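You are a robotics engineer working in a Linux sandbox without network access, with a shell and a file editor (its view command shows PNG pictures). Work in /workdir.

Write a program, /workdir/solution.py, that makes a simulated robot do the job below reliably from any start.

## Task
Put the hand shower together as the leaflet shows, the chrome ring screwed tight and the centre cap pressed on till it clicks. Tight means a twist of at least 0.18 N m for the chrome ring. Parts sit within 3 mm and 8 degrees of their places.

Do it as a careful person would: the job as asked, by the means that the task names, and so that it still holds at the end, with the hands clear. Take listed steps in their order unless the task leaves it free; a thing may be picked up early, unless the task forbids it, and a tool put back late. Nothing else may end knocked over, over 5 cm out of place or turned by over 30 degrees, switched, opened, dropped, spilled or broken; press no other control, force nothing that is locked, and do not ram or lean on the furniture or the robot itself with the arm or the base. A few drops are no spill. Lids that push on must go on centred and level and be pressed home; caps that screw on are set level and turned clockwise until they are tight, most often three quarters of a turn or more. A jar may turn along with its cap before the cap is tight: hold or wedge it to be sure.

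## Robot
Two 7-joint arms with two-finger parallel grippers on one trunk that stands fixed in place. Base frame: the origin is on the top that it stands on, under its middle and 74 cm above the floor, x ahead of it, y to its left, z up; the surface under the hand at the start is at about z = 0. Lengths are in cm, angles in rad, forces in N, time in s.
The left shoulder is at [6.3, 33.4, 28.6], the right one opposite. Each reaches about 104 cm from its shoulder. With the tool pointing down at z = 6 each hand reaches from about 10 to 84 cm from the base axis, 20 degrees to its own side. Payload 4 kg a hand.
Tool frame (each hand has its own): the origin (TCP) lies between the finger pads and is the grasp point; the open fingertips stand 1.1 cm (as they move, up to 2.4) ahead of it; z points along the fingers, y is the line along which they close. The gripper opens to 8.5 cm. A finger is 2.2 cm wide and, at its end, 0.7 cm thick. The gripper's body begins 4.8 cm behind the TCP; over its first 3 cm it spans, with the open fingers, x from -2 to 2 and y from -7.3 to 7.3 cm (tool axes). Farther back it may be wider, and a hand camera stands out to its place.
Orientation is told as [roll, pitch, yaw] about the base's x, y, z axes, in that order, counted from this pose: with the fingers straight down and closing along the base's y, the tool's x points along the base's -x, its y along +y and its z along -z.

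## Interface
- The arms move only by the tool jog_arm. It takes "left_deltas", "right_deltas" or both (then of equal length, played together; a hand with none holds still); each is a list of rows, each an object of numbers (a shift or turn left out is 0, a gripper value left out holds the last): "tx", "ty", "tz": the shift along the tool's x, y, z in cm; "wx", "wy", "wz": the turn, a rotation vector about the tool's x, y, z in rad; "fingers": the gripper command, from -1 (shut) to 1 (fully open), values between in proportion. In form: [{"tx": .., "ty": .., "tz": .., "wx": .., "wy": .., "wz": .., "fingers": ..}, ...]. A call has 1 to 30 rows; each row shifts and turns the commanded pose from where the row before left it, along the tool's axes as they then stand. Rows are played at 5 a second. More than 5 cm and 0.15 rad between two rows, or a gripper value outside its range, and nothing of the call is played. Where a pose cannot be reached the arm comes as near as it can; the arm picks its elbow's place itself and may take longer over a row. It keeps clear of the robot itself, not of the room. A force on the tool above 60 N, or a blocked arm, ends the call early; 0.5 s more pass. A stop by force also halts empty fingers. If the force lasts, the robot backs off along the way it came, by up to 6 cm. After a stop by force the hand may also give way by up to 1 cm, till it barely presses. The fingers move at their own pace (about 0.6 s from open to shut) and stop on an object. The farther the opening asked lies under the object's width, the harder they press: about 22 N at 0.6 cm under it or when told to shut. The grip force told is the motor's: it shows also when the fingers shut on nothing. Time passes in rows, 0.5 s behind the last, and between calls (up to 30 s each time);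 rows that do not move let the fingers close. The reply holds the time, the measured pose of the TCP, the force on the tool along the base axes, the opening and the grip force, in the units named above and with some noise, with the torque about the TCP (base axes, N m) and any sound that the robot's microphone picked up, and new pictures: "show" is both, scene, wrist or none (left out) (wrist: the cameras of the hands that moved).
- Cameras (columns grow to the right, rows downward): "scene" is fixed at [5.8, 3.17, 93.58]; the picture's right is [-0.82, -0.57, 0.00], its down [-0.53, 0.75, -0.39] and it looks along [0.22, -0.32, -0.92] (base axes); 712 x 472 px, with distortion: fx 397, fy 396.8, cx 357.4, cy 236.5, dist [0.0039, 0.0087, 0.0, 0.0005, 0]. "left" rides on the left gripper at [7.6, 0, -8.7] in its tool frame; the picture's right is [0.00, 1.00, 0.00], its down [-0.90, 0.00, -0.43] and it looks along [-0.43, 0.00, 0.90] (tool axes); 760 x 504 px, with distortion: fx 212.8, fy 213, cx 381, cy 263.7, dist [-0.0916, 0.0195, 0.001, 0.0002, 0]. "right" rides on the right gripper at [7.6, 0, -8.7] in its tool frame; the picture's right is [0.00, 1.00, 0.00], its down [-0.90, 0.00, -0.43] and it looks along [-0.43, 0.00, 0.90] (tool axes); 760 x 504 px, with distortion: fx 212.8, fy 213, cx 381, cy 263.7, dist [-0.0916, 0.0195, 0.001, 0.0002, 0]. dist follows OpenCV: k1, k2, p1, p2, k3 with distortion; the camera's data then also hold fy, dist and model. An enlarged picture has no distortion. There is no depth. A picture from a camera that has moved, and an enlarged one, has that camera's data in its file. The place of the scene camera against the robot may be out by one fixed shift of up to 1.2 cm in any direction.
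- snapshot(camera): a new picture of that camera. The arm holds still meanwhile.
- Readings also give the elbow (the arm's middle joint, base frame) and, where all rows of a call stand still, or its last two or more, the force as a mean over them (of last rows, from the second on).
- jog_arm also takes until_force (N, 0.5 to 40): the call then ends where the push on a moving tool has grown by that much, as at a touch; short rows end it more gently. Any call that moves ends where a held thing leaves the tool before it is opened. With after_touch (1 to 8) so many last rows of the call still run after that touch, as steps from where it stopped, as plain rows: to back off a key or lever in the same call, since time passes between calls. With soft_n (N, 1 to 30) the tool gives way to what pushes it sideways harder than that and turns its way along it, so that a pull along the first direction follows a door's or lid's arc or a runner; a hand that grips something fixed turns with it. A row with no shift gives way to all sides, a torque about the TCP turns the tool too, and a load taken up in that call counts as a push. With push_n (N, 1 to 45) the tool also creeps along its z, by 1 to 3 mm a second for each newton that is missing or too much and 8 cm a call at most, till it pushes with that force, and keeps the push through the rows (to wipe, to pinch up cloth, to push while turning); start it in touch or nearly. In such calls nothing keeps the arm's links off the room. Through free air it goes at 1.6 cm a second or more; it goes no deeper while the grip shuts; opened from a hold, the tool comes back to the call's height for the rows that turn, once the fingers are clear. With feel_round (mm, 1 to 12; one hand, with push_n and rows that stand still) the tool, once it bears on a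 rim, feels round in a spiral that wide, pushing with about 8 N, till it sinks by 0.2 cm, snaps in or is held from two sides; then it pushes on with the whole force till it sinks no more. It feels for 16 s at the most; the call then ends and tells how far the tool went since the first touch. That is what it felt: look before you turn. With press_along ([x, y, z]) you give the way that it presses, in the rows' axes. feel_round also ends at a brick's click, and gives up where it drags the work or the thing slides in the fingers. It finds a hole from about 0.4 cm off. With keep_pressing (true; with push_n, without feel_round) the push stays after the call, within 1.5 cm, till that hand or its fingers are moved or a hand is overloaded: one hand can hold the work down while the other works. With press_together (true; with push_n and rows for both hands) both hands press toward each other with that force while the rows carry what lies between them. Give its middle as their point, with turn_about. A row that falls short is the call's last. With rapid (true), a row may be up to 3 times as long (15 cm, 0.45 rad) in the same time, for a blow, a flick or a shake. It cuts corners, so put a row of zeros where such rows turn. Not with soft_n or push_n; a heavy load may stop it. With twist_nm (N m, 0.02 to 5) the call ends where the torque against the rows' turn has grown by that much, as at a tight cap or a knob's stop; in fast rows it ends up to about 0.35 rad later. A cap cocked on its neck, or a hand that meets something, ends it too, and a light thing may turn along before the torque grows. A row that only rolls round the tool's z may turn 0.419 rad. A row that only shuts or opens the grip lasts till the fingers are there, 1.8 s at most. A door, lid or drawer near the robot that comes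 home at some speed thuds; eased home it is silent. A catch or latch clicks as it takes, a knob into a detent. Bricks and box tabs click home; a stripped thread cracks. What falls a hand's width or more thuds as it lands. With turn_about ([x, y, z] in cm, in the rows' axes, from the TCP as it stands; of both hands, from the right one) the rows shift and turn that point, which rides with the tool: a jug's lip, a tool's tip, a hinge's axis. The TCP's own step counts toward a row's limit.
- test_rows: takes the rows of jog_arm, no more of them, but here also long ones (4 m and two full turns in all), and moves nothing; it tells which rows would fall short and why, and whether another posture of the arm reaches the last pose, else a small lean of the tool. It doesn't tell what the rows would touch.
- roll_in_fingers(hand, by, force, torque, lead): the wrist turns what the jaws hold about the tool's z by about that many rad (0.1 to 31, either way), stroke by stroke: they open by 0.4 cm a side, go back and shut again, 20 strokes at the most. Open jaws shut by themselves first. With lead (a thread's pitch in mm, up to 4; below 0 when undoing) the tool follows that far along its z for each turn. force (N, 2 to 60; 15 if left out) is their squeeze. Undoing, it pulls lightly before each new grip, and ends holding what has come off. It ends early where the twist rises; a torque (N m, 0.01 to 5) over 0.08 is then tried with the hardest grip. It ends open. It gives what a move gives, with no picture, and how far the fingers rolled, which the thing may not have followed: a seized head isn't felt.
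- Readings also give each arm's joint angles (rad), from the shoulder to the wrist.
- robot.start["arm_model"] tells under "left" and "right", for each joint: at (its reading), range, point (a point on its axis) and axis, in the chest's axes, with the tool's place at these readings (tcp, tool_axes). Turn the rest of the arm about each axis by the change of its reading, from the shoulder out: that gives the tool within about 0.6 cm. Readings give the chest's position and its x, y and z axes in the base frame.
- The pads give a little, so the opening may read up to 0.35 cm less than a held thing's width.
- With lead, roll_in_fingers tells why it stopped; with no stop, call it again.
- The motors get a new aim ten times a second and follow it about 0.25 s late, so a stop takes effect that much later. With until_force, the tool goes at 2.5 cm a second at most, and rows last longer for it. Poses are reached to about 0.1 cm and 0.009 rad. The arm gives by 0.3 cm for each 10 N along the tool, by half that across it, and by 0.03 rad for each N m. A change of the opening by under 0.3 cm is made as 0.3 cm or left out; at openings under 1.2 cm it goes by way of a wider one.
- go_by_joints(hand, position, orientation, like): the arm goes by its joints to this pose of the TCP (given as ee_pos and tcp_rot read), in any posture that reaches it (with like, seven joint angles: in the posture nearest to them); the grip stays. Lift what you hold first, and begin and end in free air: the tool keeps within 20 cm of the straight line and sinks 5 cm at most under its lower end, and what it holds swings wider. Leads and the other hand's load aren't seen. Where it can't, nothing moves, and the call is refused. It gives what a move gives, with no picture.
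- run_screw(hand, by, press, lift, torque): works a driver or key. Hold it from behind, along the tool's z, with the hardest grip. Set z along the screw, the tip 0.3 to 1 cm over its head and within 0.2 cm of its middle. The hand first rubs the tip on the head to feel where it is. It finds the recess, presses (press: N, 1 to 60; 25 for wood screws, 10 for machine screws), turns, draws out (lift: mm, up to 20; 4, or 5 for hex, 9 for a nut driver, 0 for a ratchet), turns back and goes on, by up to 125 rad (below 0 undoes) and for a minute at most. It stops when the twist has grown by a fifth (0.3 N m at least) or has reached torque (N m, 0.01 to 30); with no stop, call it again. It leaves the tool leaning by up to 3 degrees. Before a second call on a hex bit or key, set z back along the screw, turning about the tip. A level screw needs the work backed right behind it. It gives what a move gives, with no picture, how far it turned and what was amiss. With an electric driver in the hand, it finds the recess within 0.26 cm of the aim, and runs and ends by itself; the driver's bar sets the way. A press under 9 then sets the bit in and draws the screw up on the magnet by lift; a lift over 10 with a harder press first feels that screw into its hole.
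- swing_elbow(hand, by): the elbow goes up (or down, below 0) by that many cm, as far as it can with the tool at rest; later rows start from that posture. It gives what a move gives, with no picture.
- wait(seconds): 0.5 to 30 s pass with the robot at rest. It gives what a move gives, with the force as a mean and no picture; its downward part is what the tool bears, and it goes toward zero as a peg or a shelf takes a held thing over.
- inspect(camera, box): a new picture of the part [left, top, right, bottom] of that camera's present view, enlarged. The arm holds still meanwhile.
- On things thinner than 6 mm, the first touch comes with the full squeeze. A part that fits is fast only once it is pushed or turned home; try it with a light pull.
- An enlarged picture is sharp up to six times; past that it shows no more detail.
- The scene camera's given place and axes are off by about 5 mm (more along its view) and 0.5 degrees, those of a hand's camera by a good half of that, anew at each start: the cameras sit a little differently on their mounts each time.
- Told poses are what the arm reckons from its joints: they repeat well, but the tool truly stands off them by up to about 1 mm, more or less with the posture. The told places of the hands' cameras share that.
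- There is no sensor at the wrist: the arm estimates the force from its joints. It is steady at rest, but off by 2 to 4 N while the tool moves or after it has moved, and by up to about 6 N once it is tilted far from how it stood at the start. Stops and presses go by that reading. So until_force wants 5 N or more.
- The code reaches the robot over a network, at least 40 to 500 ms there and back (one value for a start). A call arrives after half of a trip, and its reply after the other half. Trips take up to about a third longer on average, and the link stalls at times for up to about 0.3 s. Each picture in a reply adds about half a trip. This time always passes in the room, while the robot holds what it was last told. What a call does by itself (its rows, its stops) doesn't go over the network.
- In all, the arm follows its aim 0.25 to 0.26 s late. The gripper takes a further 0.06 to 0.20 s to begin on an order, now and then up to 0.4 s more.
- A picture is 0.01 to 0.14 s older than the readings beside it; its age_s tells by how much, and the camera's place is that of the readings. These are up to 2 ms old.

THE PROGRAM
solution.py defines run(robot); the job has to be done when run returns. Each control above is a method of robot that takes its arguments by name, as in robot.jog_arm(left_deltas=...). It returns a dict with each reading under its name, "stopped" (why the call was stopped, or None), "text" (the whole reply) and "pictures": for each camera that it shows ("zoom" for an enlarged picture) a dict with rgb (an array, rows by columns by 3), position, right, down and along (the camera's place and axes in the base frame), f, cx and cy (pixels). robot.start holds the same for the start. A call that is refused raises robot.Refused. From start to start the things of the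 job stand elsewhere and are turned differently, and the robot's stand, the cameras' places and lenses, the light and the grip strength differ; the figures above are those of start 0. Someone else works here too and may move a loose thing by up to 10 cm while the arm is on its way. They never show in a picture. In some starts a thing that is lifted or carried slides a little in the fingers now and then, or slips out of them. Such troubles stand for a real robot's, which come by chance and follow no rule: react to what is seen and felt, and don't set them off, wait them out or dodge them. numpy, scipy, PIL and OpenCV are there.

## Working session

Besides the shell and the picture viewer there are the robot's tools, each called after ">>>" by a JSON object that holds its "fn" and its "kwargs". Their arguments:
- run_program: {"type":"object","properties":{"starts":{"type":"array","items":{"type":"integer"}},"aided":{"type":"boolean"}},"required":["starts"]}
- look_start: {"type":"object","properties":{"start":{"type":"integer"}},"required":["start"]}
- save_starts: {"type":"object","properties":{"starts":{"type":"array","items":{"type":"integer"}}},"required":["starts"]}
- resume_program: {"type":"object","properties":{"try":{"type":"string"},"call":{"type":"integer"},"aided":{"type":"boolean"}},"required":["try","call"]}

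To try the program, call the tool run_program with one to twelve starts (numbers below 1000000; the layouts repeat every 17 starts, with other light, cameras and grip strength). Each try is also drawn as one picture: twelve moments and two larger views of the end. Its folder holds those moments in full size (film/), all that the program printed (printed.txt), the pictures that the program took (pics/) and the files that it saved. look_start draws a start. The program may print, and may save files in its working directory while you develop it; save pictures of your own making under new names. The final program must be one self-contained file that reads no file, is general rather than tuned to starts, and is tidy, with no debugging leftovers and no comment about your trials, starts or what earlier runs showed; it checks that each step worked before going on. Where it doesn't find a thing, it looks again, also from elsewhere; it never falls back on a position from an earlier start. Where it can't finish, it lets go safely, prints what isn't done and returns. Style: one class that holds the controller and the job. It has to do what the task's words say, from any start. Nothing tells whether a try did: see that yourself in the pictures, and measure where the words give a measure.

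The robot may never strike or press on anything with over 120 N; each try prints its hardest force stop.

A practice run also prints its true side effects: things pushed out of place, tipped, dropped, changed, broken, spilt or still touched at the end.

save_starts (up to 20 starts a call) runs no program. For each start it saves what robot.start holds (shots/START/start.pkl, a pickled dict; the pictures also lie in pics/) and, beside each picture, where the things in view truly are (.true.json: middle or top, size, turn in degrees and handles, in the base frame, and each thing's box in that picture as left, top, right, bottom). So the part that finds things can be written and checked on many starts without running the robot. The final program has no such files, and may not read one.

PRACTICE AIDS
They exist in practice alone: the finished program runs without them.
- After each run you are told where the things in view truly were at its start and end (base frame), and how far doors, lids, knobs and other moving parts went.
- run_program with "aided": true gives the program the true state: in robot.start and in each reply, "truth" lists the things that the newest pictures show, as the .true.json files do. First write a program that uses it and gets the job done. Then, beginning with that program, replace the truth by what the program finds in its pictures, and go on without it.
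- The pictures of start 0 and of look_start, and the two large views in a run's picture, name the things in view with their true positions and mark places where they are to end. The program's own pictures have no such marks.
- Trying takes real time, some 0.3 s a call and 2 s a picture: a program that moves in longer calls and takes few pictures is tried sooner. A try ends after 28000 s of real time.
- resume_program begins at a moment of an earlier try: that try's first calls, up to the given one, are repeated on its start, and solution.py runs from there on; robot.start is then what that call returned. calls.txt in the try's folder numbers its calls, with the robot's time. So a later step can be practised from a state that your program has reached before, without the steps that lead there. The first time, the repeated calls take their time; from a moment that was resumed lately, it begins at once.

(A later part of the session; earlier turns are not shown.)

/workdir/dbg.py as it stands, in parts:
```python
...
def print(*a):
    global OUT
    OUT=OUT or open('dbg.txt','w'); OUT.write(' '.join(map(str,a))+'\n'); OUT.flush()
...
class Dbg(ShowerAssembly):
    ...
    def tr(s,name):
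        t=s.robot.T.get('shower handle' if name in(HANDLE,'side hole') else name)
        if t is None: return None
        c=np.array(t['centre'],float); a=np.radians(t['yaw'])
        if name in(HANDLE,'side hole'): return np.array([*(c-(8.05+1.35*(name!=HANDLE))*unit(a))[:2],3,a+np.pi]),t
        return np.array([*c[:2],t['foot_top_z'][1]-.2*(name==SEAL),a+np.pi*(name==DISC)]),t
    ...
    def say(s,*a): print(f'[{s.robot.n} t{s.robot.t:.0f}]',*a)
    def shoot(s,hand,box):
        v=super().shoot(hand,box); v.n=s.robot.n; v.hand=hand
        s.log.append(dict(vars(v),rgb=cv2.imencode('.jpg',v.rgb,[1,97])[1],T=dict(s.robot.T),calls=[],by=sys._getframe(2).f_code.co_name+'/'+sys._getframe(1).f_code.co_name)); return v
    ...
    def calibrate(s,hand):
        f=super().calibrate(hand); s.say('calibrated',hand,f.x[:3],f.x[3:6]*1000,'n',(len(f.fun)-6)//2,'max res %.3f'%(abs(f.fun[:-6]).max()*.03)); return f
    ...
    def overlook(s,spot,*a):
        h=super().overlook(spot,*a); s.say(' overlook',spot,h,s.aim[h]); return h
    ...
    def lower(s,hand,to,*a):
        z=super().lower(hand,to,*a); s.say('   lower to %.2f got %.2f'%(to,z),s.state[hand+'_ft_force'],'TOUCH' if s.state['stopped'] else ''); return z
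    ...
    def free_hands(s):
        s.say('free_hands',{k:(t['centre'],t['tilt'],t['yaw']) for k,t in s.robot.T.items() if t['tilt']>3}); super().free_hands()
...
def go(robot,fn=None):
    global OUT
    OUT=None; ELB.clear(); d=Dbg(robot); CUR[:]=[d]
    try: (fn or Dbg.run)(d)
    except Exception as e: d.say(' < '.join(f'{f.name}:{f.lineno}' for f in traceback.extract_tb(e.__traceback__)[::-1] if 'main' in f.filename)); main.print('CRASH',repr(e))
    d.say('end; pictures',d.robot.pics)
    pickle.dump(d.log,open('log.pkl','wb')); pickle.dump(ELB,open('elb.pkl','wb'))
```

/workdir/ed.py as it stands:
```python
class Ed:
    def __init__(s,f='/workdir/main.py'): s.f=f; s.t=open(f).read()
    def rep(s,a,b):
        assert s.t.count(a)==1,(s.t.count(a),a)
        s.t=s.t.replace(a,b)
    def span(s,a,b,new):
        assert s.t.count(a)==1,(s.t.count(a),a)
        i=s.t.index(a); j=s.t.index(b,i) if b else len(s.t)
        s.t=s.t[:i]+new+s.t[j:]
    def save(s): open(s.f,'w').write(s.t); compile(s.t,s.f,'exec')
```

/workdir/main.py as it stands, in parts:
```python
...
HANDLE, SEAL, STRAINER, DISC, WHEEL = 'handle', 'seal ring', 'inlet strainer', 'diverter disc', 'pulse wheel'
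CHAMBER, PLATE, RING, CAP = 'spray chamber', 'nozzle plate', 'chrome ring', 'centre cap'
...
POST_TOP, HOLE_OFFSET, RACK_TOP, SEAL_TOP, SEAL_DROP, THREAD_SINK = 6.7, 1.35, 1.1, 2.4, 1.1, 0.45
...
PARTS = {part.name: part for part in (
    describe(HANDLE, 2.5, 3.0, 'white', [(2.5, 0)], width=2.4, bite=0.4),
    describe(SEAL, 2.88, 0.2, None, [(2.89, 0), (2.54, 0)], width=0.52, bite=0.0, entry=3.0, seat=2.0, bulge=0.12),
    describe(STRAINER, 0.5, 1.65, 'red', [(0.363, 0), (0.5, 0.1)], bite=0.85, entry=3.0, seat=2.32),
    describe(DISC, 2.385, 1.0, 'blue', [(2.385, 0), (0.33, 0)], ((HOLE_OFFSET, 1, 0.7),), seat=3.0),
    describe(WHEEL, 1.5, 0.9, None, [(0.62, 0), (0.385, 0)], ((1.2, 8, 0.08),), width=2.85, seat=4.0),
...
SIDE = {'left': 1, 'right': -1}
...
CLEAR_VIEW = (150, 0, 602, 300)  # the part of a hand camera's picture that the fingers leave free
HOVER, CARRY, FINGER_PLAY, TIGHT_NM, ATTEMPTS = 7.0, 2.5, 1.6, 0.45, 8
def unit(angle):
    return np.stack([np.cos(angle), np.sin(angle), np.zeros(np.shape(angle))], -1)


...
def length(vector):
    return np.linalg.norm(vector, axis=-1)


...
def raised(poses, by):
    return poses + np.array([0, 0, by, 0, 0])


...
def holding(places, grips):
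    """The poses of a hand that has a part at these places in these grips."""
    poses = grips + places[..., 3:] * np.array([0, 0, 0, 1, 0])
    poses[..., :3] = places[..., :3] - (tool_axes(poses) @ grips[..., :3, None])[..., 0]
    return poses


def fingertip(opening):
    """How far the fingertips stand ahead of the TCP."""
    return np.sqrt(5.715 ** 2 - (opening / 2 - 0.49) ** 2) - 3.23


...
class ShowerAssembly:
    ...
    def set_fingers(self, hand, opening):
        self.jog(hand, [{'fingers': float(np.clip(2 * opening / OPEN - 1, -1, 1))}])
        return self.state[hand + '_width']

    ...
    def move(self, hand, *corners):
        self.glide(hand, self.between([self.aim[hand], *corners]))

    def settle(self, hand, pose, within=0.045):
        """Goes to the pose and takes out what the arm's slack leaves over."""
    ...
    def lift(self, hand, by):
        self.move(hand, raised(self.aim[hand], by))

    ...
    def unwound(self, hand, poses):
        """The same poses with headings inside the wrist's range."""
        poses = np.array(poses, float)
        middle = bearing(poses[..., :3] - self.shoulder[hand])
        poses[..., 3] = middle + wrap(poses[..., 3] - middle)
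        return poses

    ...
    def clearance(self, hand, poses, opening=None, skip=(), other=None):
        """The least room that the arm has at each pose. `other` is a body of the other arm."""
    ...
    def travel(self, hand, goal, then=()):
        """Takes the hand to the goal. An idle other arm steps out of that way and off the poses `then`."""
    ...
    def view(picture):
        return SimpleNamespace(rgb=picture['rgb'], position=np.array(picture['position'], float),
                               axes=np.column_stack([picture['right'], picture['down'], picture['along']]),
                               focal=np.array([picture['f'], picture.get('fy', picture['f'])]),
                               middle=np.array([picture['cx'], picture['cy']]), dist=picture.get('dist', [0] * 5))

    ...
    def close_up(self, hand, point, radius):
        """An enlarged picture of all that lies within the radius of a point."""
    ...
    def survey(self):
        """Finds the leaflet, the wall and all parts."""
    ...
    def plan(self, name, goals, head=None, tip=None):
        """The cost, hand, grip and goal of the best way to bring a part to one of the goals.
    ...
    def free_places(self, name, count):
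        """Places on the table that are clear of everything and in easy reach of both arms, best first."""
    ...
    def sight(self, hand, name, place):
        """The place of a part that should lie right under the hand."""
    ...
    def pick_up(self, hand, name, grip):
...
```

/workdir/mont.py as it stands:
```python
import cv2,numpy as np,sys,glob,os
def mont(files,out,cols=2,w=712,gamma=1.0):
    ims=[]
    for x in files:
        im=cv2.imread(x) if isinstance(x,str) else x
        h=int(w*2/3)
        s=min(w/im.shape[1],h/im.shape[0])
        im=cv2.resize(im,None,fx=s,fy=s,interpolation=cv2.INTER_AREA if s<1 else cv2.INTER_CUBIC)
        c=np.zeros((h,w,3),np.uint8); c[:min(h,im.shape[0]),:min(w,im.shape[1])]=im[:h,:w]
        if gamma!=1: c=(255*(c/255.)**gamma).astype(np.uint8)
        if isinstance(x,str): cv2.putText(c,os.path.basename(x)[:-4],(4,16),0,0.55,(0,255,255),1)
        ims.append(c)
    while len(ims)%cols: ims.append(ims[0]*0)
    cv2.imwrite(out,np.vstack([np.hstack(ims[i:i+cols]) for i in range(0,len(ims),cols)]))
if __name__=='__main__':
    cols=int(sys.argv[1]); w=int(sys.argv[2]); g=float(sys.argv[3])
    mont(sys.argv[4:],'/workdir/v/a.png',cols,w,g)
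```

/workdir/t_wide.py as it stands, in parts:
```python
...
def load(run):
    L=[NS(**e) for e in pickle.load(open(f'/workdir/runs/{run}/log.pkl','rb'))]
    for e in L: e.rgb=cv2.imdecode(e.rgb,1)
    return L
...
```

```bash
cd /workdir && grep -h "check_seated seal" runs/0[23]*/dbg.txt | sed 's/.*moved/moved/' | awk '{print}' | sed 's/  */ /g' | sort | awk '{printf "%s | ", $0} NR%3==0{print ""}' | cut -c1-200; python3 -c "
import pickle
L=pickle.load(open('runs/035_start2/log.pkl','rb')) if __import__('os').path.exists('runs/035_start2/log.pkl') else None
" 2>&1 | tail -1; ls -d runs/035*; grep RESULT runs/035*/dbg.txt | cut -c1-420
```

```text
moved 0.01 err [-0.01 0.05 0. 0. ] tilt 0 | moved 0.03 err [ 0.17 -0.07 0. 0. ] tilt 0 | moved 0.03 err [-0.03 -0.02 0. 0. ] tilt 0 | 
moved 0.03 err [-0.09 -0.04 0. 0. ] tilt 0 | moved 0.03 err [0.02 0.02 0. 0. ] tilt 0 | moved 0.04 err [-0.04 -0.01 0. 0. ] tilt 0 | 
moved 0.04 err [-0.08 -0. 0. 0. ] tilt 0 | moved 0.05 err [ 0.15 -0.01 0. 0. ] tilt 0 | moved 0.05 err [-0.03 -0.04 0. 0. ] tilt 0 | 
moved 0.05 err [-0.05 0.06 0. 0. ] tilt 0 | moved 0.05 err [-0.05 0.08 0. 0. ] tilt 0 | moved 0.05 err [0.03 0.04 0. 0. ] tilt 0 | 
moved 0.05 err [0.11 0.05 0. 0. ] tilt 0 | moved 0.06 err [ 0.02 -0.08 0. 0. ] tilt 0 | moved 0.06 err [ 0.03 -0.02 0. 0. ] tilt 0 | 
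moved 0.06 err [-0. -0.06 0. 0. ] tilt 0 | moved 0.06 err [-0.04 -0.01 0. 0. ] tilt 0 | moved 0.06 err [-0.04 0.06 0. 0. ] tilt 0 | 
moved 0.06 err [-0.04 0.08 0. 0. ] tilt 0 | moved 0.06 err [-0.12 -0.02 0. 0. ] tilt 0 | moved 0.06 err [0.11 0.01 0. 0. ] tilt 0 | 
moved 0.07 err [ 0.01 -0.06 0. 0. ] tilt 0 | moved 0.07 err [ 0.02 -0.03 0. 0. ] tilt 0 | moved 0.07 err [ 0.03 -0.06 0. 0. ] tilt 0 | 
moved 0.07 err [ 0.09 -0.02 0. 0. ] tilt 0 | moved 0.07 err [0.03 0.02 0. 0. ] tilt 0 | moved 0.08 err [ 0.03 -0.12 0. 0. ] tilt 0 | 
moved 0.08 err [ 0.05 -0.05 0. 0. ] tilt 0 | moved 0.08 err [-0.03 0.07 0. 0. ] tilt 0 | moved 0.09 err [ 0.04 -0.07 -1.4 0. ] tilt 12 | 
moved 0.11 err [0.18 0.07 1.1 0. ] tilt 0 | moved 0.14 err [ 0.11 -0.04 -1.2 0. ] tilt 12 | moved 0.19 err [-0.03 0.36 -1.3 0. ] tilt 7 | 
runs/035_start1
[109 t149] RESULT spray chamber {'name': 'spray chamber', 'centre': [29.1, 8.8, 0.7], 'size': [4.6, 4.6, 1.3], 'yaw': 120.0, 'tilt': 180, 'foot_top_z': [0.0, 1.3], 'at': 108}
[148 t210] RESULT chrome ring {'name': 'chrome ring', 'centre': [43.3, -22.6, 4.7], 'size': [5.7, 5.7, 3.7], 'yaw': 17.0, 'tilt': 131, 'foot_top_z': [0.7, 8.6], 'at': 139}
[175 t253] RESULT pulse wheel {'name': 'pulse wheel', 'centre': [37.8, -1.3, 0.5], 'size': [3.0, 3.0, 0.9], 'yaw': 162.0, 'tilt': 0, 'foot_top_z': [0.0, 0.9], 'at': 139}
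[199 t293] RESULT inlet strainer {'name': 'inlet strainer', 'centre': [55.3, 9.0, 0.8], 'size': [1.0, 1.0, 1.6], 'yaw': -61.0, 'tilt': 0, 'foot_top_z': [0.0, 1.7], 'at': 139}
[226 t336] RESULT centre cap {'name': 'centre cap', 'centre': [22.1, -7.9, 0.6], 'size': [1.6, 1.6, 1.2], 'yaw': -167.0, 'tilt': 0, 'foot_top_z': [0.0, 1.2], 'at': 139}
```

```bash
cd /workdir && P=runs/036_start49/pics; Q=runs/036_start47/pics; python3 mont.py 4 330 0.8 $P/330_zoom.png $P/332_zoom.png $P/350_zoom.png $P/375_zoom.png $P/377_zoom.png $P/403_zoom.png $P/445_zoom.png $P/448_zoom.png $Q/274_zoom.png $Q/276_zoom.png $Q/292_zoom.png $Q/294_zoom.png $Q/312_zoom.png $Q/315_zoom.png $Q/338_zoom.png $Q/371_zoom.png
```

```text
(no output)
```

View /workdir/v/a.png

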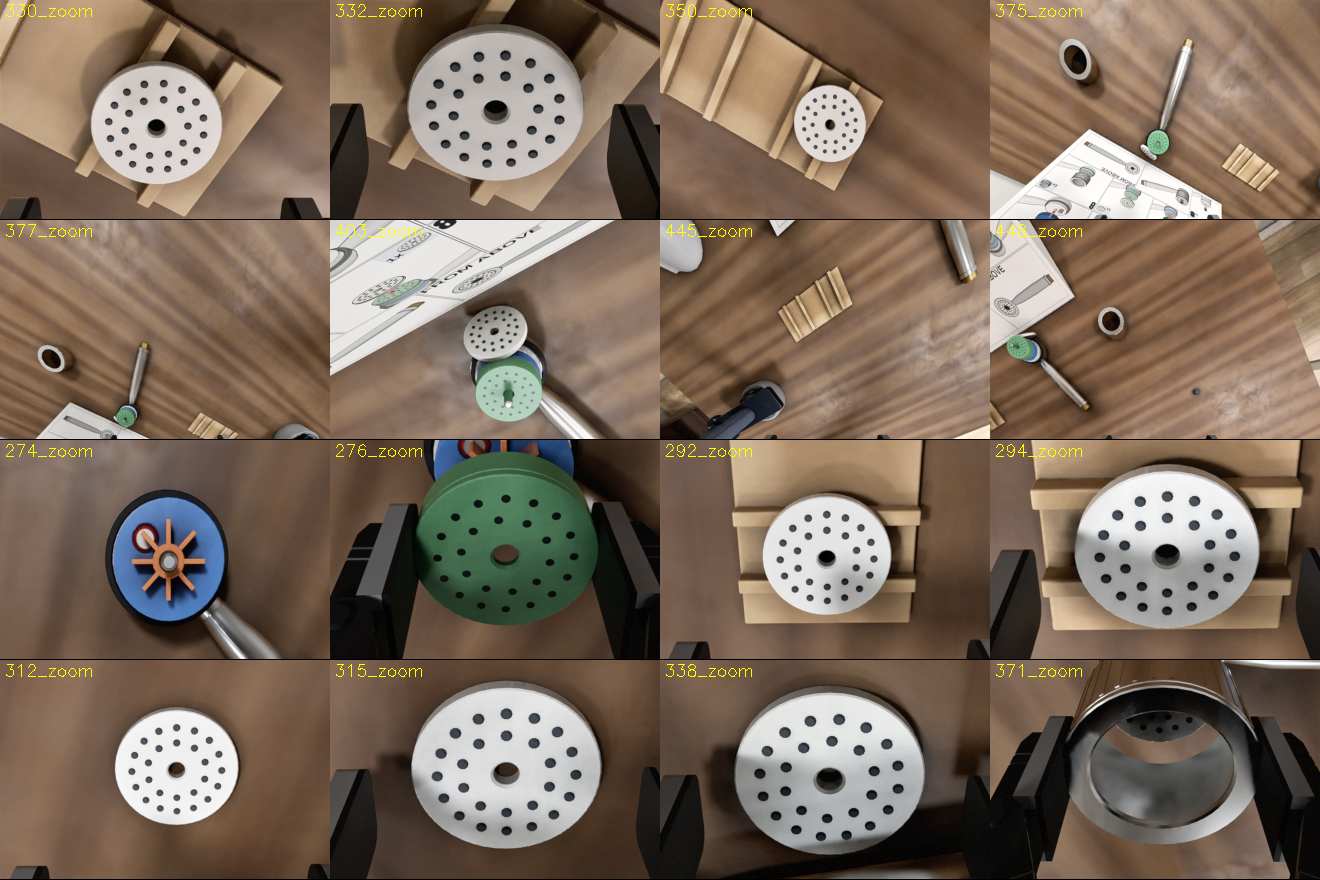

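```bash
cd /workdir && cat > solution.py <<'E'
import sys; sys.path.insert(0,'/workdir')
from dbg import *
def exp(s):
    s.survey()
    for h in SIDE: s.calibrate(h)
    part=PARTS[SEAL]; place=s.place[SEAL]
    best=None
    for hand in SIDE:
        P=s.unwound(hand,np.array([[*place[:2],RACK_TOP+fingertip(5.6)+0.0,a,0] for a in np.arange(12)*np.pi/6]))
        c=s.clearance(hand,P,7.4,(SEAL,))
        if best is None or c.max()>best[0]: best=c.max(),hand,P[c.argmax()]
    _,hand,pose=best
    s.travel(hand,raised(pose,HOVER),[pose]); s.set_fingers(hand,7.2)
    place=s.sight(hand,SEAL,place); pose[:2]=place[:2]
    s.move(hand,raised(pose,HOVER),raised(pose,1)); s.lower(hand,pose[2]); s.settle(hand,pose)
    for w in (6.4,6.05,5.7,5.35,5.0):
        s.set_fingers(hand,w); s.close_up(hand,place,4); s.say('W',w,s.state[hand+'_width'],s.state[hand+'_finger_force'],s.tr(SEAL)[1])
        s.lift(hand,1.5); s.close_up(hand,place+[0,0,1.5,0],4); s.say(' up',s.state[hand+'_width'],s.state[hand+'_finger_force'],s.tr(SEAL)[1]); s.lift(hand,-1.5)
    s.set_fingers(hand,7.2); s.lift(hand,8)
def run(robot): go(robot,exp)
E
```

```text
(no output)
```

>>> {"fn": "run_program", "kwargs": {"starts": [1], "aided": true}}

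```text
start 1: the program ran to its end; ended at 141 s after 118 calls; force stops 0; side effects: none; picture: runs/037_start1/film.png
truly, at the start (base frame, cm): shower handle middle [44.1, -10.8, 3.4], turned -165.0 degrees; seal ring middle [46.0, 16.0, 1.3], turned -90.0 degrees; inlet strainer middle [55.3, 9.0, 0.8], turned -61.0 degrees; diverter disc middle [26.3, 23.2, 0.5], turned -17.0 degrees; pulse wheel middle [37.8, -1.3, 0.5], turned 162.0 degrees; spray chamber middle [27.7, -25.8, 0.7], turned 46.0 degrees; nozzle plate middle [45.5, 8.4, 1.4], turned -90.0 degrees; chrome ring middle [44.0, -34.0, 1.8], turned -101.0 degrees; centre cap middle [22.1, -7.9, 0.6], turned -167.0 degrees; leaflet middle [67.7, -13.7, 13.3], turned -90.0 degrees
truly, at the end (base frame, cm): shower handle middle [44.1, -10.8, 3.4], turned -165.0 degrees; seal ring middle [46.0, 17.9, 1.3], turned -106.0 degrees; diverter disc middle [26.3, 23.2, 0.5], turned -17.0 degrees; pulse wheel middle [37.8, -1.3, 0.5], turned 162.0 degrees; spray chamber middle [27.7, -25.8, 0.7], turned 46.0 degrees; nozzle plate middle [45.5, 8.4, 1.4], turned -90.0 degrees; chrome ring middle [44.0, -34.0, 1.8], turned -101.0 degrees; centre cap middle [22.1, -7.9, 0.6], turned -167.0 degrees; leaflet middle [67.7, -13.7, 13.3], turned -90.0 degrees
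```

```bash
cd /workdir && D=$(ls -d runs/* | tail -1); grep -E " W | up " $D/dbg.txt | sed "s/'name': 'seal ring', //" | cut -c1-200; python3 mont.py 3 430 0.7 $(ls $D/pics/*zoom.png | tail -6)
```

```text
[93 t119] W 6.4 6.4 0.0 {'centre': [46.0, 16.0, 1.3], 'size': [5.7, 5.7, 0.4], 'yaw': -90.0, 'tilt': 0, 'foot_top_z': [1.1, 1.5], 'at': 93}
[95 t120]  up 6.4 0.0 {'centre': [46.0, 16.0, 1.3], 'size': [5.7, 5.7, 0.4], 'yaw': -90.0, 'tilt': 0, 'foot_top_z': [1.1, 1.5], 'at': 95}
[98 t123] W 6.05 6.11 0.1 {'centre': [46.0, 16.0, 1.3], 'size': [5.7, 5.7, 0.4], 'yaw': -90.0, 'tilt': 0, 'foot_top_z': [1.1, 1.5], 'at': 98}
[100 t124]  up 6.11 0.0 {'centre': [46.0, 16.0, 1.3], 'size': [5.7, 5.7, 0.4], 'yaw': -90.0, 'tilt': 0, 'foot_top_z': [1.1, 1.5], 'at': 100}
[103 t127] W 5.7 5.71 0.1 {'centre': [45.9, 16.0, 1.3], 'size': [5.7, 5.7, 0.4], 'yaw': -90.0, 'tilt': 0, 'foot_top_z': [1.1, 1.5], 'at': 103}
[105 t128]  up 5.71 0.1 {'centre': [45.9, 16.0, 1.3], 'size': [5.7, 5.7, 0.4], 'yaw': -90.0, 'tilt': 0, 'foot_top_z': [1.1, 1.5], 'at': 105}
[108 t130] W 5.35 5.35 0.2 {'centre': [45.9, 16.8, 1.8], 'size': [5.7, 5.7, 0.4], 'yaw': -109.0, 'tilt': 11, 'foot_top_z': [1.0, 2.5], 'at': 108}
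[110 t132]  up 5.31 0.0 {'centre': [45.8, 17.2, 1.3], 'size': [5.7, 5.7, 0.4], 'yaw': -107.0, 'tilt': 0, 'foot_top_z': [1.1, 1.5], 'at': 110}
[113 t134] W 5.0 4.81 0.6 {'centre': [45.8, 17.3, 1.3], 'size': [5.7, 5.7, 0.4], 'yaw': -107.0, 'tilt': 0, 'foot_top_z': [1.1, 1.5], 'at': 113}
[115 t136]  up 5.08 0.1 {'centre': [45.8, 17.3, 1.3], 'size': [5.7, 5.7, 0.4], 'yaw': -107.0, 'tilt': 0, 'foot_top_z': [1.1, 1.5], 'at': 115}
```

View /workdir/v/a.png

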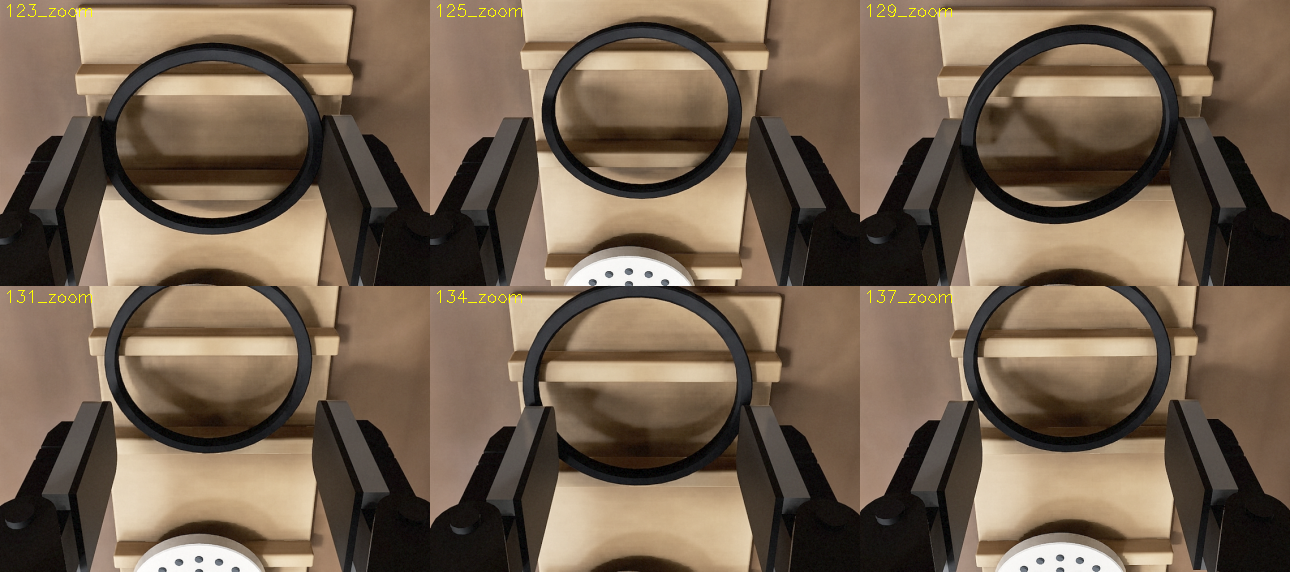

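```bash
cd /workdir && for r in 029_start2 030_start10 030_start13 034_start36; do echo "--- $r"; awk '/measure_load seal/{f=1} f{print; n++} n>13{exit}' runs/$r/dbg.txt | sed 's/  */ /g' | cut -c1-170; done; python3 - <<'E'
import json,glob
d=json.load(open(glob.glob('/workdir/shots/1/pics/*scene*.true.json')[0] if glob.glob('/workdir/shots/1/pics/*scene*.true.json') else glob.glob('/workdir/shots/1/*scene*.true.json')[0]))
print(d[:2] if isinstance(d,list) else d)
E
```

```text
--- 029_start2
[103 t131] measure_load seal ring [0.55] [57.03 6.61 7.54 0.17] moved 0.61 err [ 0.03 0.01 -1.26 0. ] tilt 12
[103 t131] load change [-0.54 0.17 -0.11 0. 0. ]
[105 t134] lower to 5.94 got 5.95 [0.1, -1.4, -1.2] 
[110 t139] locate_head handle [0.99] [57.46 7.12 3. 4.88] moved 0.02 err [-0.03 -0.06 0. -0.14] tilt 0
[110 t139] locate_head side hole [0.97] [57.72 5.79 3. 0. ] moved 0.02 err [-0.02 -0.06 0. 0. ] tilt 0
[110 t139] check_seated seal ring [0.8] [57.44 7.03 2.2 4.9 ] moved 0.09 err [ 0.04 -0.07 -1.4 0. ] tilt 12
[116 t149] lower to 4.35 got 4.43 [-1.6, -1.0, -0.2] 
[117 t150] === fit inlet strainer
[117 t150] take right inlet strainer [-0.05 0. 1.83 1.31 0.15]
 [119] swing {'hand': 'right', 'by': 30} [42.8, -24.29, 46.99] [73.33, -10.11, 10.64]
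[122 t157] take inlet strainer [0.99] [ 76.04 -13.42 1.65 0. ] moved 0.40 err [-0.06 -0.02 -0.05 0. ] tilt 0
[124 t161] lower to 3.57 got 3.47 [-1.8, -1.9, -1.3] 
[129 t166] took [-0.07 0. 1.8 1.31 0.15] 0.99 [ 75.99 -13.63 3.47 1.31 0.15] [0.2, -2.0, -2.2]
 [131] swing {'hand': 'right', 'by': 30} [44.6, -26.5, 44.1] [75.98, -13.65, 10.47]
--- 030_start10
[119 t127] measure_load seal ring [0.52] [ 35.46 -30.26 7.55 -5.88] moved 0.01 err [-0.04 0.04 -0.75 0. ] tilt 7
[119 t127] load change [-0.04 -0.08 -0.01 0. 0. ]
[125 t133] lower to 5.59 got 5.55 [1.2, -0.9, -0.1] 
[130 t138] locate_head handle [1.0] [ 35.27 -30.29 3. 5.89] moved 0.02 err [ 0.01 -0.07 0. -0.44] tilt 0
[130 t138] locate_head side hole [0.99] [ 36.53 -30.81 3. 0. ] moved 0.01 err [ 0.01 -0.09 0. 0. ] tilt 0
[130 t138] check_seated seal ring [0.76] [ 35.27 -30.24 2.2 5.89] moved 0.05 err [-0.03 -0.04 0. 0. ] tilt 0
[138 t148] lower to 4.35 got 4.42 [-0.7, -1.0, 2.8] 
[139 t149] === fit inlet strainer
[139 t149] take right inlet strainer [ 0.05 0. 1.83 0.52 -0.15]
[140 t153] parked left [35.37 30. 33.83 -1.6 -0. ]
[143 t159] sight inlet strainer [0.98] [8.32 2.98 1.65 0. ] moved 0.33 err [-0.08 -0.02 -0.05 0. ] tilt 0
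[145 t161] sight inlet strainer [0.96] [8.26 2.94 1.65 0. ] moved 0.08 err [-0.14 -0.06 -0.05 0. ] tilt 0
[146 t163] lower to 3.57 got 3.56 [0.0, 0.0, 0.0] 
[148 t165] took [ 0.1 0. 1.82 0.52 -0.15] 1.0 [ 8.52 3.09 3.47 0.52 -0.15] [0.1, 0.9, 0.5]
--- 030_start13
[100 t139] measure_load seal ring [0.46] [35.53 17.62 7.52 0.06] moved 0.82 err [-0.07 0.32 -0.68 0. ] tilt 15
[100 t139] load change [-0.77 -0.2 -0.14 0. 0. ]
[106 t147] lower to 5.99 got 6.08 [-0.6, 0.3, 3.6] 
[111 t153] locate_head handle [0.96] [36.4 17.77 3. 1.11] moved 0.34 err [ 0.15 -0.2 0. 0.33] tilt 0
[111 t153] locate_head side hole [0.98] [36.91 19.23 3. 0. ] moved 0.28 err [0.04 0.06 0. 0. ] tilt 0
[111 t153] check_seated seal ring [0.85] [36.37 17.96 2.2 1.24] moved 0.19 err [-0.03 0.36 -1.3 0. ] tilt 7
[115 t160] lower to 4.35 got 5.44 [-0.6, -0.4, 2.0] TOUCH
PRINT Mishap: the seal ring has not gone down over the neck. press_seal:960 < fit:1042 < insist:1071
[116 t161] free_hands {}
[118 t164] find []
[118 t164] === fit seal ring
[120 t165] locate_head handle [1.0] [36.27 18. 3. 1.24] moved 0.26 err [0.02 0.03 0. 7.84] tilt 0
[120 t165] locate_head side hole [0.98] [36.89 19.21 3. 0. ] moved 0.18 err [0.02 0.04 0. 0. ] tilt 0
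[120 t165] check_seated seal ring [0.75] [36.26 18.06 2.2 1.1 ] moved 0.06 err [-0.04 0.06 0. 0. ] tilt 0
--- 034_start36
[97 t114] measure_load seal ring [0.54] [57.12 6.54 7.5 0.17] moved 0.62 err [ 0.12 -0.06 -0.4 0. ] tilt 4
[97 t114] load change [-0.51 0.09 -0.08 0. 0. ]
[100 t118] lower to 5.89 got 5.91 [-0.5, -0.9, 1.1] 
[104 t123] straighten right 6.1 -> 2.4 q3 0.45 -> -0.12 dt 2.4 calls 1 [0. 0. 0.]
[106 t124] locate_head handle [1.0] [57.54 7.04 3. 4.89] moved 0.03 err [ 0.04 -0.14 0. -0.05] tilt 0
[106 t124] locate_head side hole [0.96] [57.75 5.74 3. 0. ] moved 0.04 err [ 0.02 -0.11 0. 0. ] tilt 0
[106 t124] check_seated seal ring [0.73] [57.59 7.08 2.2 4.87] moved 0.07 err [ 0.09 -0.02 0. 0. ] tilt 0
[114 t135] lower to 4.35 got 4.46 [-2.0, -1.3, 2.9] 
[115 t136] TURNS after seal ring handle 100.0 {} z 2.2 tilt 0
[115 t136] === fit inlet strainer
[115 t136] take right inlet strainer [-0.05 0. 1.83 1.31 0.15]
[117 t140] straighten right 3.4 -> 1.4 q3 -0.24 -> -0.05 dt 1.3 calls 1 [0. 0. 0.]
[120 t142] sight inlet strainer [0.99] [ 76.11 -13.52 1.65 0. ] moved 0.09 err [ 0.01 -0.12 -0.05 0. ] tilt 0
[123 t146] lower to 3.57 got 3.47 [0.1, 0.2, 0.5] 
{'time_s': 0.0, 'things': [{'name': 'shower handle', 'centre': [44.1, -10.8, 3.4], 'size': [21.9, 5.8, 6.7], 'yaw': -165.0, 'tilt': 0, 'foot_top_z': [0.0, 6.7], 'box': [346, 180, 405, 272]}, {'name': 'seal ring', 'centre': [46.0, 16.0, 1.3], 'size': [5.7, 5.7, 0.4], 'yaw': -90.0, 'tilt': 0, 'foot_top_z': [1.1, 1.5], 'box': [238, 228, 266, 255]}, {'name': 'inlet strainer', 'centre': [55.3, 9.0, 0.8], 'size': [1.0, 1.0, 1.6], 'yaw': -61.0, 'tilt': 0, 'foot_top_z': [0.0, 1.7], 'box': [275, 192, 280, 200]}, {'name': 'diverter disc', 'centre': [26.3, 23.2, 0.5], 'size': [4.8, 4.8, 1.0], 'yaw': -17.0, 'tilt': 0, 'foot_top_z':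 [0.0, 1.0], 'box': [221, 328, 245, 352]}, {'name': 'pulse wheel', 'centre': [37.8, -1.3, 0.5], 'size': [3.0, 3.0, 0.9], 'yaw': 162.0, 'tilt': 0, 'foot_top_z': [0.0, 0.9], 'box': [333, 256, 346, 270]}, {'name': 'spray chamber', 'centre': [27.7, -25.8, 0.7], 'size': [4.6, 4.6, 1.3], 'yaw': 46.0, 'tilt': 0, 'foot_top_z': [0.0, 1.3], 'box': [451, 273, 476, 296]}, {'name': 'nozzle plate', 'centre': [45.5, 8.4, 1.4], 'size': [4.6, 4.6, 0.5], 'yaw': -90.0, 'tilt': 0, 'foot_top_z': [1.1, 1.6], 'box': [276, 225, 299, 248]}, {'name': 'chrome ring', 'centre': [44.0, -34.0, 1.8], 'size': [5.7, 5.7, 3.7], 'yaw': -101.0, 'tilt': 0, 'foot_top_z': [0.0, 3.7], 'box': [467, 188, 497, 219]}, {'name': 'centre cap', 'centre': [22.1, -7.9, 0.6], 'size': [1.6, 1.6, 1.2], 'yaw': -167.0, 'tilt': 0, 'foot_top_z': [0.0, 1.2], 'box': [382, 324, 390, 333]}, {'name': 'leaflet', 'centre': [67.7, -13.7, 13.3], 'size': [42.0, 19.3, 26.5], 'yaw': -90.0, 'tilt': 0, 'foot_top_z': [0.0, 26.5], 'box': [253, 19, 470, 183]}]}
```

```bash
cd /workdir && python3 - <<'E'
from ed import Ed
e=Ed()
e.rep('''    def overlook(self, spot, distance=38):
        """Brings a free hand's camera to look at a spot on the table, and returns that hand."""''','''    def overlook(self, spot, distance=38, unlike=()):
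        """Brings a free hand's camera to look at a spot on the table, and returns that hand.
        It keeps away from where the views `unlike` were taken."""''')
e.rep('''            choices.append((cost.min(), hand, poses[cost.argmin()]))
        _, hand, pose = min(choices, key=lambda choice: choice[0])
        self.travel(hand, pose)
        if self.state''','''            cost += sum(20 * np.exp(-length(poses[:, :3] + axes @ self.mount[hand][0] - view.position) / 8) for view in unlike)
            choices.append((cost.min(), hand, poses[cost.argmin()]))
        _, hand, pose = min(choices, key=lambda choice: choice[0])
        self.travel(hand, pose)
        if self.state''')
e.save()
E
cat > exp_drop.py <<'E'
import sys; sys.path.insert(0,'/workdir')
from dbg import *
def drop(s,name,kind,rng):
    part=PARTS[name]; H=s.place[HANDLE]
    cost,hand,grip,goal=s.plan(name,s.free_places(name,8))
    s.pick_up(hand,name,grip)
    for k in range(200):
        lean=rng.uniform(0,.4)
        if kind=='head': xy=H[:2]+rng.uniform(.5,4.5)*unit(rng.uniform(0,7))[:2]; z=rng.uniform(8.5,10)
        elif kind=='shaft': xy=H[:2]-rng.uniform(5,15)*unit(H[3])[:2]+rng.normal(size=2); z=rng.uniform(4.5,7)
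        elif kind=='rack': xy=s.rack[rng.integers(2)]+rng.normal(size=2)*2; z=rng.uniform(3,6)
        else: xy=goal[:2]+rng.normal(size=2)*2; z=rng.uniform(4,8); lean=rng.uniform(.6,1.45)
        g=grip.copy(); g[4]=lean
        pose=s.unwound(hand,holding(np.array([*xy,z+part.height,rng.uniform(0,7)]),g))
        if s.clearance(hand,np.array([pose,raised(pose,4)]),part.width+1).min()>0.3: break
    else: pose=s.aim[hand]
    s.travel(hand,pose); s.held[hand]=None; s.set_fingers(hand,part.width+1.5); s.robot.wait(seconds=1.5); s.lift(hand,4)
    return pose
def pictures(s,name,pose):
    h=s.overlook(pose[:2]); s.shoot(h,CLEAR_VIEW); s.log[-1]['by']='over '+name; s.log[-1]['known']={k:v.copy() for k,v in s.place.items()}; s.log[-1]['room']=s.leaflet,s.wall,s.rack,pose
    t=s.tr(name)[1]
    if t['at']<s.robot.n: s.say('NOT IN VIEW',name); return
    c=np.array(t['centre'])+np.random.normal(size=3)*[.8,.8,0]; c[2]=1.5; views=[]
    for k in range(3):
        h=s.overlook(c,24,views); views.append(s.close_up(h,c,6.5)); s.log[-1]['by']='close '+name; s.log[-1]['guess']=c
    s.say('RESULT',name,s.tr(name)[1])
def exp(s):
    s.survey()
    for h in SIDE: s.calibrate(h)
    rng=np.random.default_rng(int(abs(s.state['left_ee_pos'][0]*1e4+s.robot.t*1e3)))
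    kinds=rng.permutation(['head','head','shaft','rack','rack','free','free','free'])
    for name,kind in zip([SEAL,PLATE,*rng.permutation([STRAINER,DISC,WHEEL,CHAMBER,RING,CAP])],kinds):
        try:
            s.say('DROP',name,kind); pictures(s,str(name),drop(s,str(name),kind,rng))
        except RuntimeError as e:
            main.print(e)
            try: s.free_hands()
            except RuntimeError: pass
def run(robot): go(robot,exp)
E
cp exp_drop.py solution.py
```

```text
(no output)
```

>>> {"fn": "run_program", "kwargs": {"starts": [1,2,3,5,12,14,15,22,24,28], "aided": true}}

```text
start 1: the program ran to its end; ended at 480 s after 334 calls; force stops 0; side effects: none; picture: runs/038_start1/film.png
truly, at the start (base frame, cm): shower handle middle [44.1, -10.8, 3.4], turned -165.0 degrees; seal ring middle [46.0, 16.0, 1.3], turned -90.0 degrees; inlet strainer middle [55.3, 9.0, 0.8], turned -61.0 degrees; diverter disc middle [26.3, 23.2, 0.5], turned -17.0 degrees; pulse wheel middle [37.8, -1.3, 0.5], turned 162.0 degrees; spray chamber middle [27.7, -25.8, 0.7], turned 46.0 degrees; nozzle plate middle [45.5, 8.4, 1.4], turned -90.0 degrees; chrome ring middle [44.0, -34.0, 1.8], turned -101.0 degrees; centre cap middle [22.1, -7.9, 0.6], turned -167.0 degrees; leaflet middle [67.7, -13.7, 13.3], turned -90.0 degrees
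truly, at the end (base frame, cm): 
no free way for the right hand

start 2: the program ran to its end; ended at 546 s after 360 calls; force stops 0; side effects: none; picture: runs/038_start2/film.png
truly, at the start (base frame, cm): shower handle middle [56.1, 15.1, 3.4], turned 100.0 degrees; seal ring middle [76.0, -6.0, 1.3], turned 180.0 degrees; inlet strainer middle [76.1, -13.4, 0.8], turned -19.0 degrees; diverter disc middle [71.5, 15.2, 0.5], turned -107.0 degrees; pulse wheel middle [58.6, -8.4, 0.5], turned 63.0 degrees; spray chamber middle [39.3, 2.5, 0.7], turned 44.0 degrees; nozzle plate middle [68.0, -6.0, 1.4], turned 180.0 degrees; chrome ring middle [19.8, -1.1, 1.8], turned 28.0 degrees; centre cap middle [36.3, 13.5, 0.6], turned -78.0 degrees; leaflet middle [50.1, -27.0, 13.3], turned -170.0 degrees
truly, at the end (base frame, cm): shower handle middle [56.1, 15.1, 3.4], turned 100.0 degrees; seal ring middle [52.9, -7.3, 0.2], turned 62.0 degrees; inlet strainer middle [82.3, -9.1, 0.8], turned -19.0 degrees; diverter disc middle [76.2, 0.9, 0.5], turned -62.0 degrees; pulse wheel middle [51.1, 22.3, 0.5], turned -148.0 degrees; spray chamber middle [68.5, -7.4, 1.8], turned -23.0 degrees; chrome ring middle [16.1, -0.9, 1.8], turned -114.0 degrees; centre cap middle [56.3, 9.0, 3.6], turned -12.0 degrees; leaflet middle [50.1, -27.0, 13.3], turned -170.0 degrees
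the inlet strainer is no longer under the fingers

start 3: the program ran to its end; ended at 470 s after 287 calls; force stops 0; side effects: none; picture: runs/038_start3/film.png
truly, at the start (base frame, cm): shower handle middle [18.8, -14.8, 3.4], turned 86.0 degrees; seal ring middle [21.2, 15.6, 1.3], turned -45.0 degrees; inlet strainer middle [37.0, 7.3, 0.8], turned -176.0 degrees; diverter disc middle [9.5, 20.7, 0.5], turned -116.0 degrees; pulse wheel middle [34.2, 26.4, 0.5], turned -62.0 degrees; spray chamber middle [46.4, -17.3, 0.7], turned 147.0 degrees; nozzle plate middle [26.9, 9.9, 1.4], turned -45.0 degrees; chrome ring middle [60.0, -28.6, 1.8], turned 90.0 degrees; centre cap middle [39.9, -20.0, 0.6], turned 173.0 degrees; leaflet middle [59.4, 10.5, 13.3], turned -46.0 degrees
truly, at the end (base frame, cm): 
the nozzle plate is no longer where it was seen

start 5: the program ran to its end; ended at 618 s after 454 calls; force stops 0; side effects: none; picture: runs/038_start5/film.png
truly, at the start (base frame, cm): shower handle middle [45.1, -11.6, 3.4], turned -6.0 degrees; seal ring middle [14.0, 6.0, 1.3], turned 0.0 degrees; inlet strainer middle [49.5, 10.1, 0.8], turned 117.0 degrees; diverter disc middle [28.4, -2.7, 0.5], turned 125.0 degrees; pulse wheel middle [40.5, 12.1, 0.5], turned 152.0 degrees; spray chamber middle [58.6, -1.7, 0.7], turned -94.0 degrees; nozzle plate middle [22.3, 6.6, 1.4], turned 2.0 degrees; chrome ring middle [60.8, 12.4, 1.8], turned -104.0 degrees; centre cap middle [61.8, -13.4, 0.6], turned 56.0 degrees; leaflet middle [45.9, 28.9, 13.3], turned 4.0 degrees
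truly, at the end (base frame, cm): shower handle middle [43.9, -4.3, 3.4], turned -3.0 degrees; seal ring middle [34.5, 4.0, 0.2], turned 76.0 degrees; inlet strainer middle [28.2, -6.1, 0.5], turned -100.0 degrees; diverter disc middle [37.0, 1.3, 0.8], turned 40.0 degrees; pulse wheel middle [37.4, -13.1, 0.5], turned -162.0 degrees; spray chamber middle [27.7, 12.8, 0.7], turned -84.0 degrees; nozzle plate middle [24.9, 3.0, 1.0], turned 88.0 degrees; chrome ring middle [51.3, 10.2, 1.8], turned -53.0 degrees; centre cap middle [45.4, -9.1, 0.6], turned 156.0 degrees; leaflet middle [45.9, 28.9, 13.3], turned 4.0 degrees

start 12: the program ran to its end; ended at 517 s after 358 calls; force stops 0; side effects: none; picture: runs/038_start12/film.png
truly, at the start (base frame, cm): shower handle middle [37.5, 4.0, 3.4], turned -40.0 degrees; seal ring middle [80.7, -10.9, 1.3], turned 180.0 degrees; inlet strainer middle [72.8, -16.9, 0.8], turned -24.0 degrees; diverter disc middle [75.4, 14.6, 0.5], turned 22.0 degrees; pulse wheel middle [53.6, 14.2, 0.5], turned 20.0 degrees; spray chamber middle [54.7, -3.5, 0.7], turned 165.0 degrees; nozzle plate middle [73.0, -11.0, 1.4], turned 180.0 degrees; chrome ring middle [51.0, -11.6, 1.8], turned 70.0 degrees; centre cap middle [30.3, -11.8, 0.6], turned -174.0 degrees; leaflet middle [62.3, -30.9, 13.3], turned 178.0 degrees
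truly, at the end (base frame, cm): shower handle middle [37.5, 4.0, 3.4], turned -40.0 degrees; seal ring middle [68.6, -13.9, 0.8], turned 79.0 degrees; inlet strainer middle [31.0, 10.1, 3.8], turned -26.0 degrees; diverter disc middle [45.7, 15.1, 0.5], turned 114.0 degrees; pulse wheel middle [31.5, -5.4, 0.5], turned -5.0 degrees; spray chamber middle [25.3, 8.6, 0.7], turned -36.0 degrees; nozzle plate middle [36.9, -6.6, 0.3], turned -72.0 degrees; chrome ring middle [75.6, -8.8, 2.5], turned 87.0 degrees; centre cap middle [24.5, -3.6, 0.6], turned 174.0 degrees
the centre cap is no longer under the fingers

start 14: the program ran to its end; ended at 427 s after 263 calls; force stops 0; side effects: shower diverter on the floor; picture: runs/038_start14/film.png
truly, at the start (base frame, cm): shower handle middle [36.7, -12.5, 3.4], turned -53.0 degrees; seal ring middle [21.1, 14.7, 1.3], turned -45.0 degrees; inlet strainer middle [33.3, -20.4, 0.8], turned -1.0 degrees; diverter disc middle [32.0, 6.3, 0.5], turned -85.0 degrees; pulse wheel middle [18.1, -18.6, 0.5], turned 174.0 degrees; spray chamber middle [52.9, -13.2, 0.7], turned -137.0 degrees; nozzle plate middle [26.9, 10.2, 1.4], turned -42.0 degrees; chrome ring middle [41.1, 2.0, 1.8], turned 20.0 degrees; centre cap middle [51.9, -27.2, 0.6], turned 164.0 degrees; leaflet middle [52.1, 17.0, 13.3], turned -51.0 degrees
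truly, at the end (base frame, cm): 
the centre cap slipped out of the fingers

start 15: the program ran to its end; ended at 584 s after 315 calls; force stops 0; side effects: none; picture: runs/038_start15/film.png
truly, at the start (base frame, cm): shower handle middle [50.7, 10.0, 3.4], turned -79.0 degrees; seal ring middle [19.0, 11.0, 1.3], turned 0.0 degrees; inlet strainer middle [43.1, 11.0, 0.8], turned -29.0 degrees; diverter disc middle [37.2, 11.0, 0.5], turned 117.0 degrees; pulse wheel middle [29.1, -7.9, 0.5], turned -144.0 degrees; spray chamber middle [60.6, 9.9, 0.7], turned -33.0 degrees; nozzle plate middle [27.0, 11.0, 1.4], turned 0.0 degrees; chrome ring middle [69.7, 12.9, 1.8], turned -46.0 degrees; centre cap middle [80.1, -11.4, 0.6], turned 46.0 degrees; leaflet middle [43.7, 33.3, 13.3], turned 0.0 degrees
truly, at the end (base frame, cm): 
the right hand did not get where it was sent (it fell short)

start 22: the program ran to its end; ended at 550 s after 366 calls; force stops 0; side effects: none; picture: runs/038_start22/film.png
truly, at the start (base frame, cm): shower handle middle [45.1, -11.6, 3.4], turned -6.0 degrees; seal ring middle [14.0, 6.0, 1.3], turned 0.0 degrees; inlet strainer middle [49.5, 10.1, 0.8], turned 117.0 degrees; diverter disc middle [28.4, -2.7, 0.5], turned 125.0 degrees; pulse wheel middle [40.5, 12.1, 0.5], turned 152.0 degrees; spray chamber middle [58.6, -1.7, 0.7], turned -94.0 degrees; nozzle plate middle [22.3, 6.6, 1.4], turned 2.0 degrees; chrome ring middle [60.8, 12.4, 1.8], turned -104.0 degrees; centre cap middle [61.8, -13.4, 0.6], turned 56.0 degrees; leaflet middle [45.9, 28.9, 13.3], turned 4.0 degrees
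truly, at the end (base frame, cm): shower handle middle [45.1, -11.6, 3.4], turned -6.0 degrees; seal ring middle [21.5, 6.6, 1.7], turned 59.0 degrees; inlet strainer middle [36.6, -27.1, 0.5], turned -20.0 degrees; diverter disc middle [39.9, -5.4, 0.5], turned 73.0 degrees; pulse wheel middle [44.1, -7.5, 0.5], turned 40.0 degrees; spray chamber middle [60.8, -1.3, 0.7], turned -153.0 degrees; nozzle plate middle [22.8, 5.7, 1.4], turned 20.0 degrees; chrome ring middle [24.6, 3.7, 2.9], turned -115.0 degrees; centre cap middle [65.3, -17.6, 0.6], turned 34.0 degrees; leaflet middle [45.9, 28.9, 13.3], turned 4.0 degrees
the fingers missed the nozzle plate
the left hand did not get where it was sent (stopped in row 2 (left hand): the arm was blocked; the commanded 
the left hand did not get where it was sent (stopped in row 3 (left hand): the arm was blocked (upper arm on s

start 24: the program ran to its end; ended at 495 s after 347 calls; force stops 0; side effects: none; picture: runs/038_start24/film.png
truly, at the start (base frame, cm): shower handle middle [67.2, 2.1, 3.4], turned 31.0 degrees; seal ring middle [29.5, 10.4, 1.3], turned 1.0 degrees; inlet strainer middle [18.8, 15.0, 0.8], turned 133.0 degrees; diverter disc middle [50.3, -4.6, 0.5], turned 96.0 degrees; pulse wheel middle [50.5, 5.2, 0.5], turned -111.0 degrees; spray chamber middle [89.3, 3.1, 0.7], turned -155.0 degrees; nozzle plate middle [37.0, 12.2, 1.4], turned 0.0 degrees; chrome ring middle [47.9, 14.7, 1.8], turned 18.0 degrees; centre cap middle [84.3, -13.6, 0.6], turned 126.0 degrees; leaflet middle [59.9, 30.5, 13.3], turned 1.0 degrees
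truly, at the end (base frame, cm): 
the left hand did not get where it was sent (stopped in row 2 (left hand): the arm was blocked (upper arm on s

start 28: the program ran to its end; ended at 611 s after 414 calls; force stops 0; side effects: none; picture: runs/038_start28/film.png
truly, at the start (base frame, cm): shower handle middle [31.2, -25.2, 3.4], turned 6.0 degrees; seal ring middle [36.7, 10.5, 1.3], turned -92.0 degrees; inlet strainer middle [18.4, -5.3, 0.8], turned 170.0 degrees; diverter disc middle [19.7, 13.9, 0.5], turned 23.0 degrees; pulse wheel middle [12.1, -7.0, 0.5], turned -104.0 degrees; spray chamber middle [14.9, -15.1, 0.7], turned -154.0 degrees; nozzle plate middle [36.0, 3.0, 1.4], turned -90.0 degrees; chrome ring middle [30.3, -49.7, 1.8], turned -150.0 degrees; centre cap middle [23.5, -32.9, 0.6], turned -22.0 degrees; leaflet middle [56.1, -15.8, 13.3], turned -88.0 degrees
truly, at the end (base frame, cm): shower handle middle [31.2, -25.2, 3.4], turned 6.0 degrees; seal ring middle [23.1, -27.2, 2.5], turned 146.0 degrees; inlet strainer middle [25.5, 4.0, 0.5], turned -14.0 degrees; diverter disc middle [32.0, -18.2, 0.5], turned 65.0 degrees; pulse wheel middle [34.6, 2.6, 1.3], turned -75.0 degrees; spray chamber middle [33.9, -5.4, 0.7], turned 86.0 degrees; nozzle plate middle [18.8, -32.3, 0.3], turned 114.0 degrees; chrome ring middle [42.8, -0.7, 1.8], turned -171.0 degrees; centre cap middle [40.3, -8.5, 0.6], turned 55.0 degrees; leaflet middle [56.1, -15.8, 13.3], turned -88.0 degrees
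```

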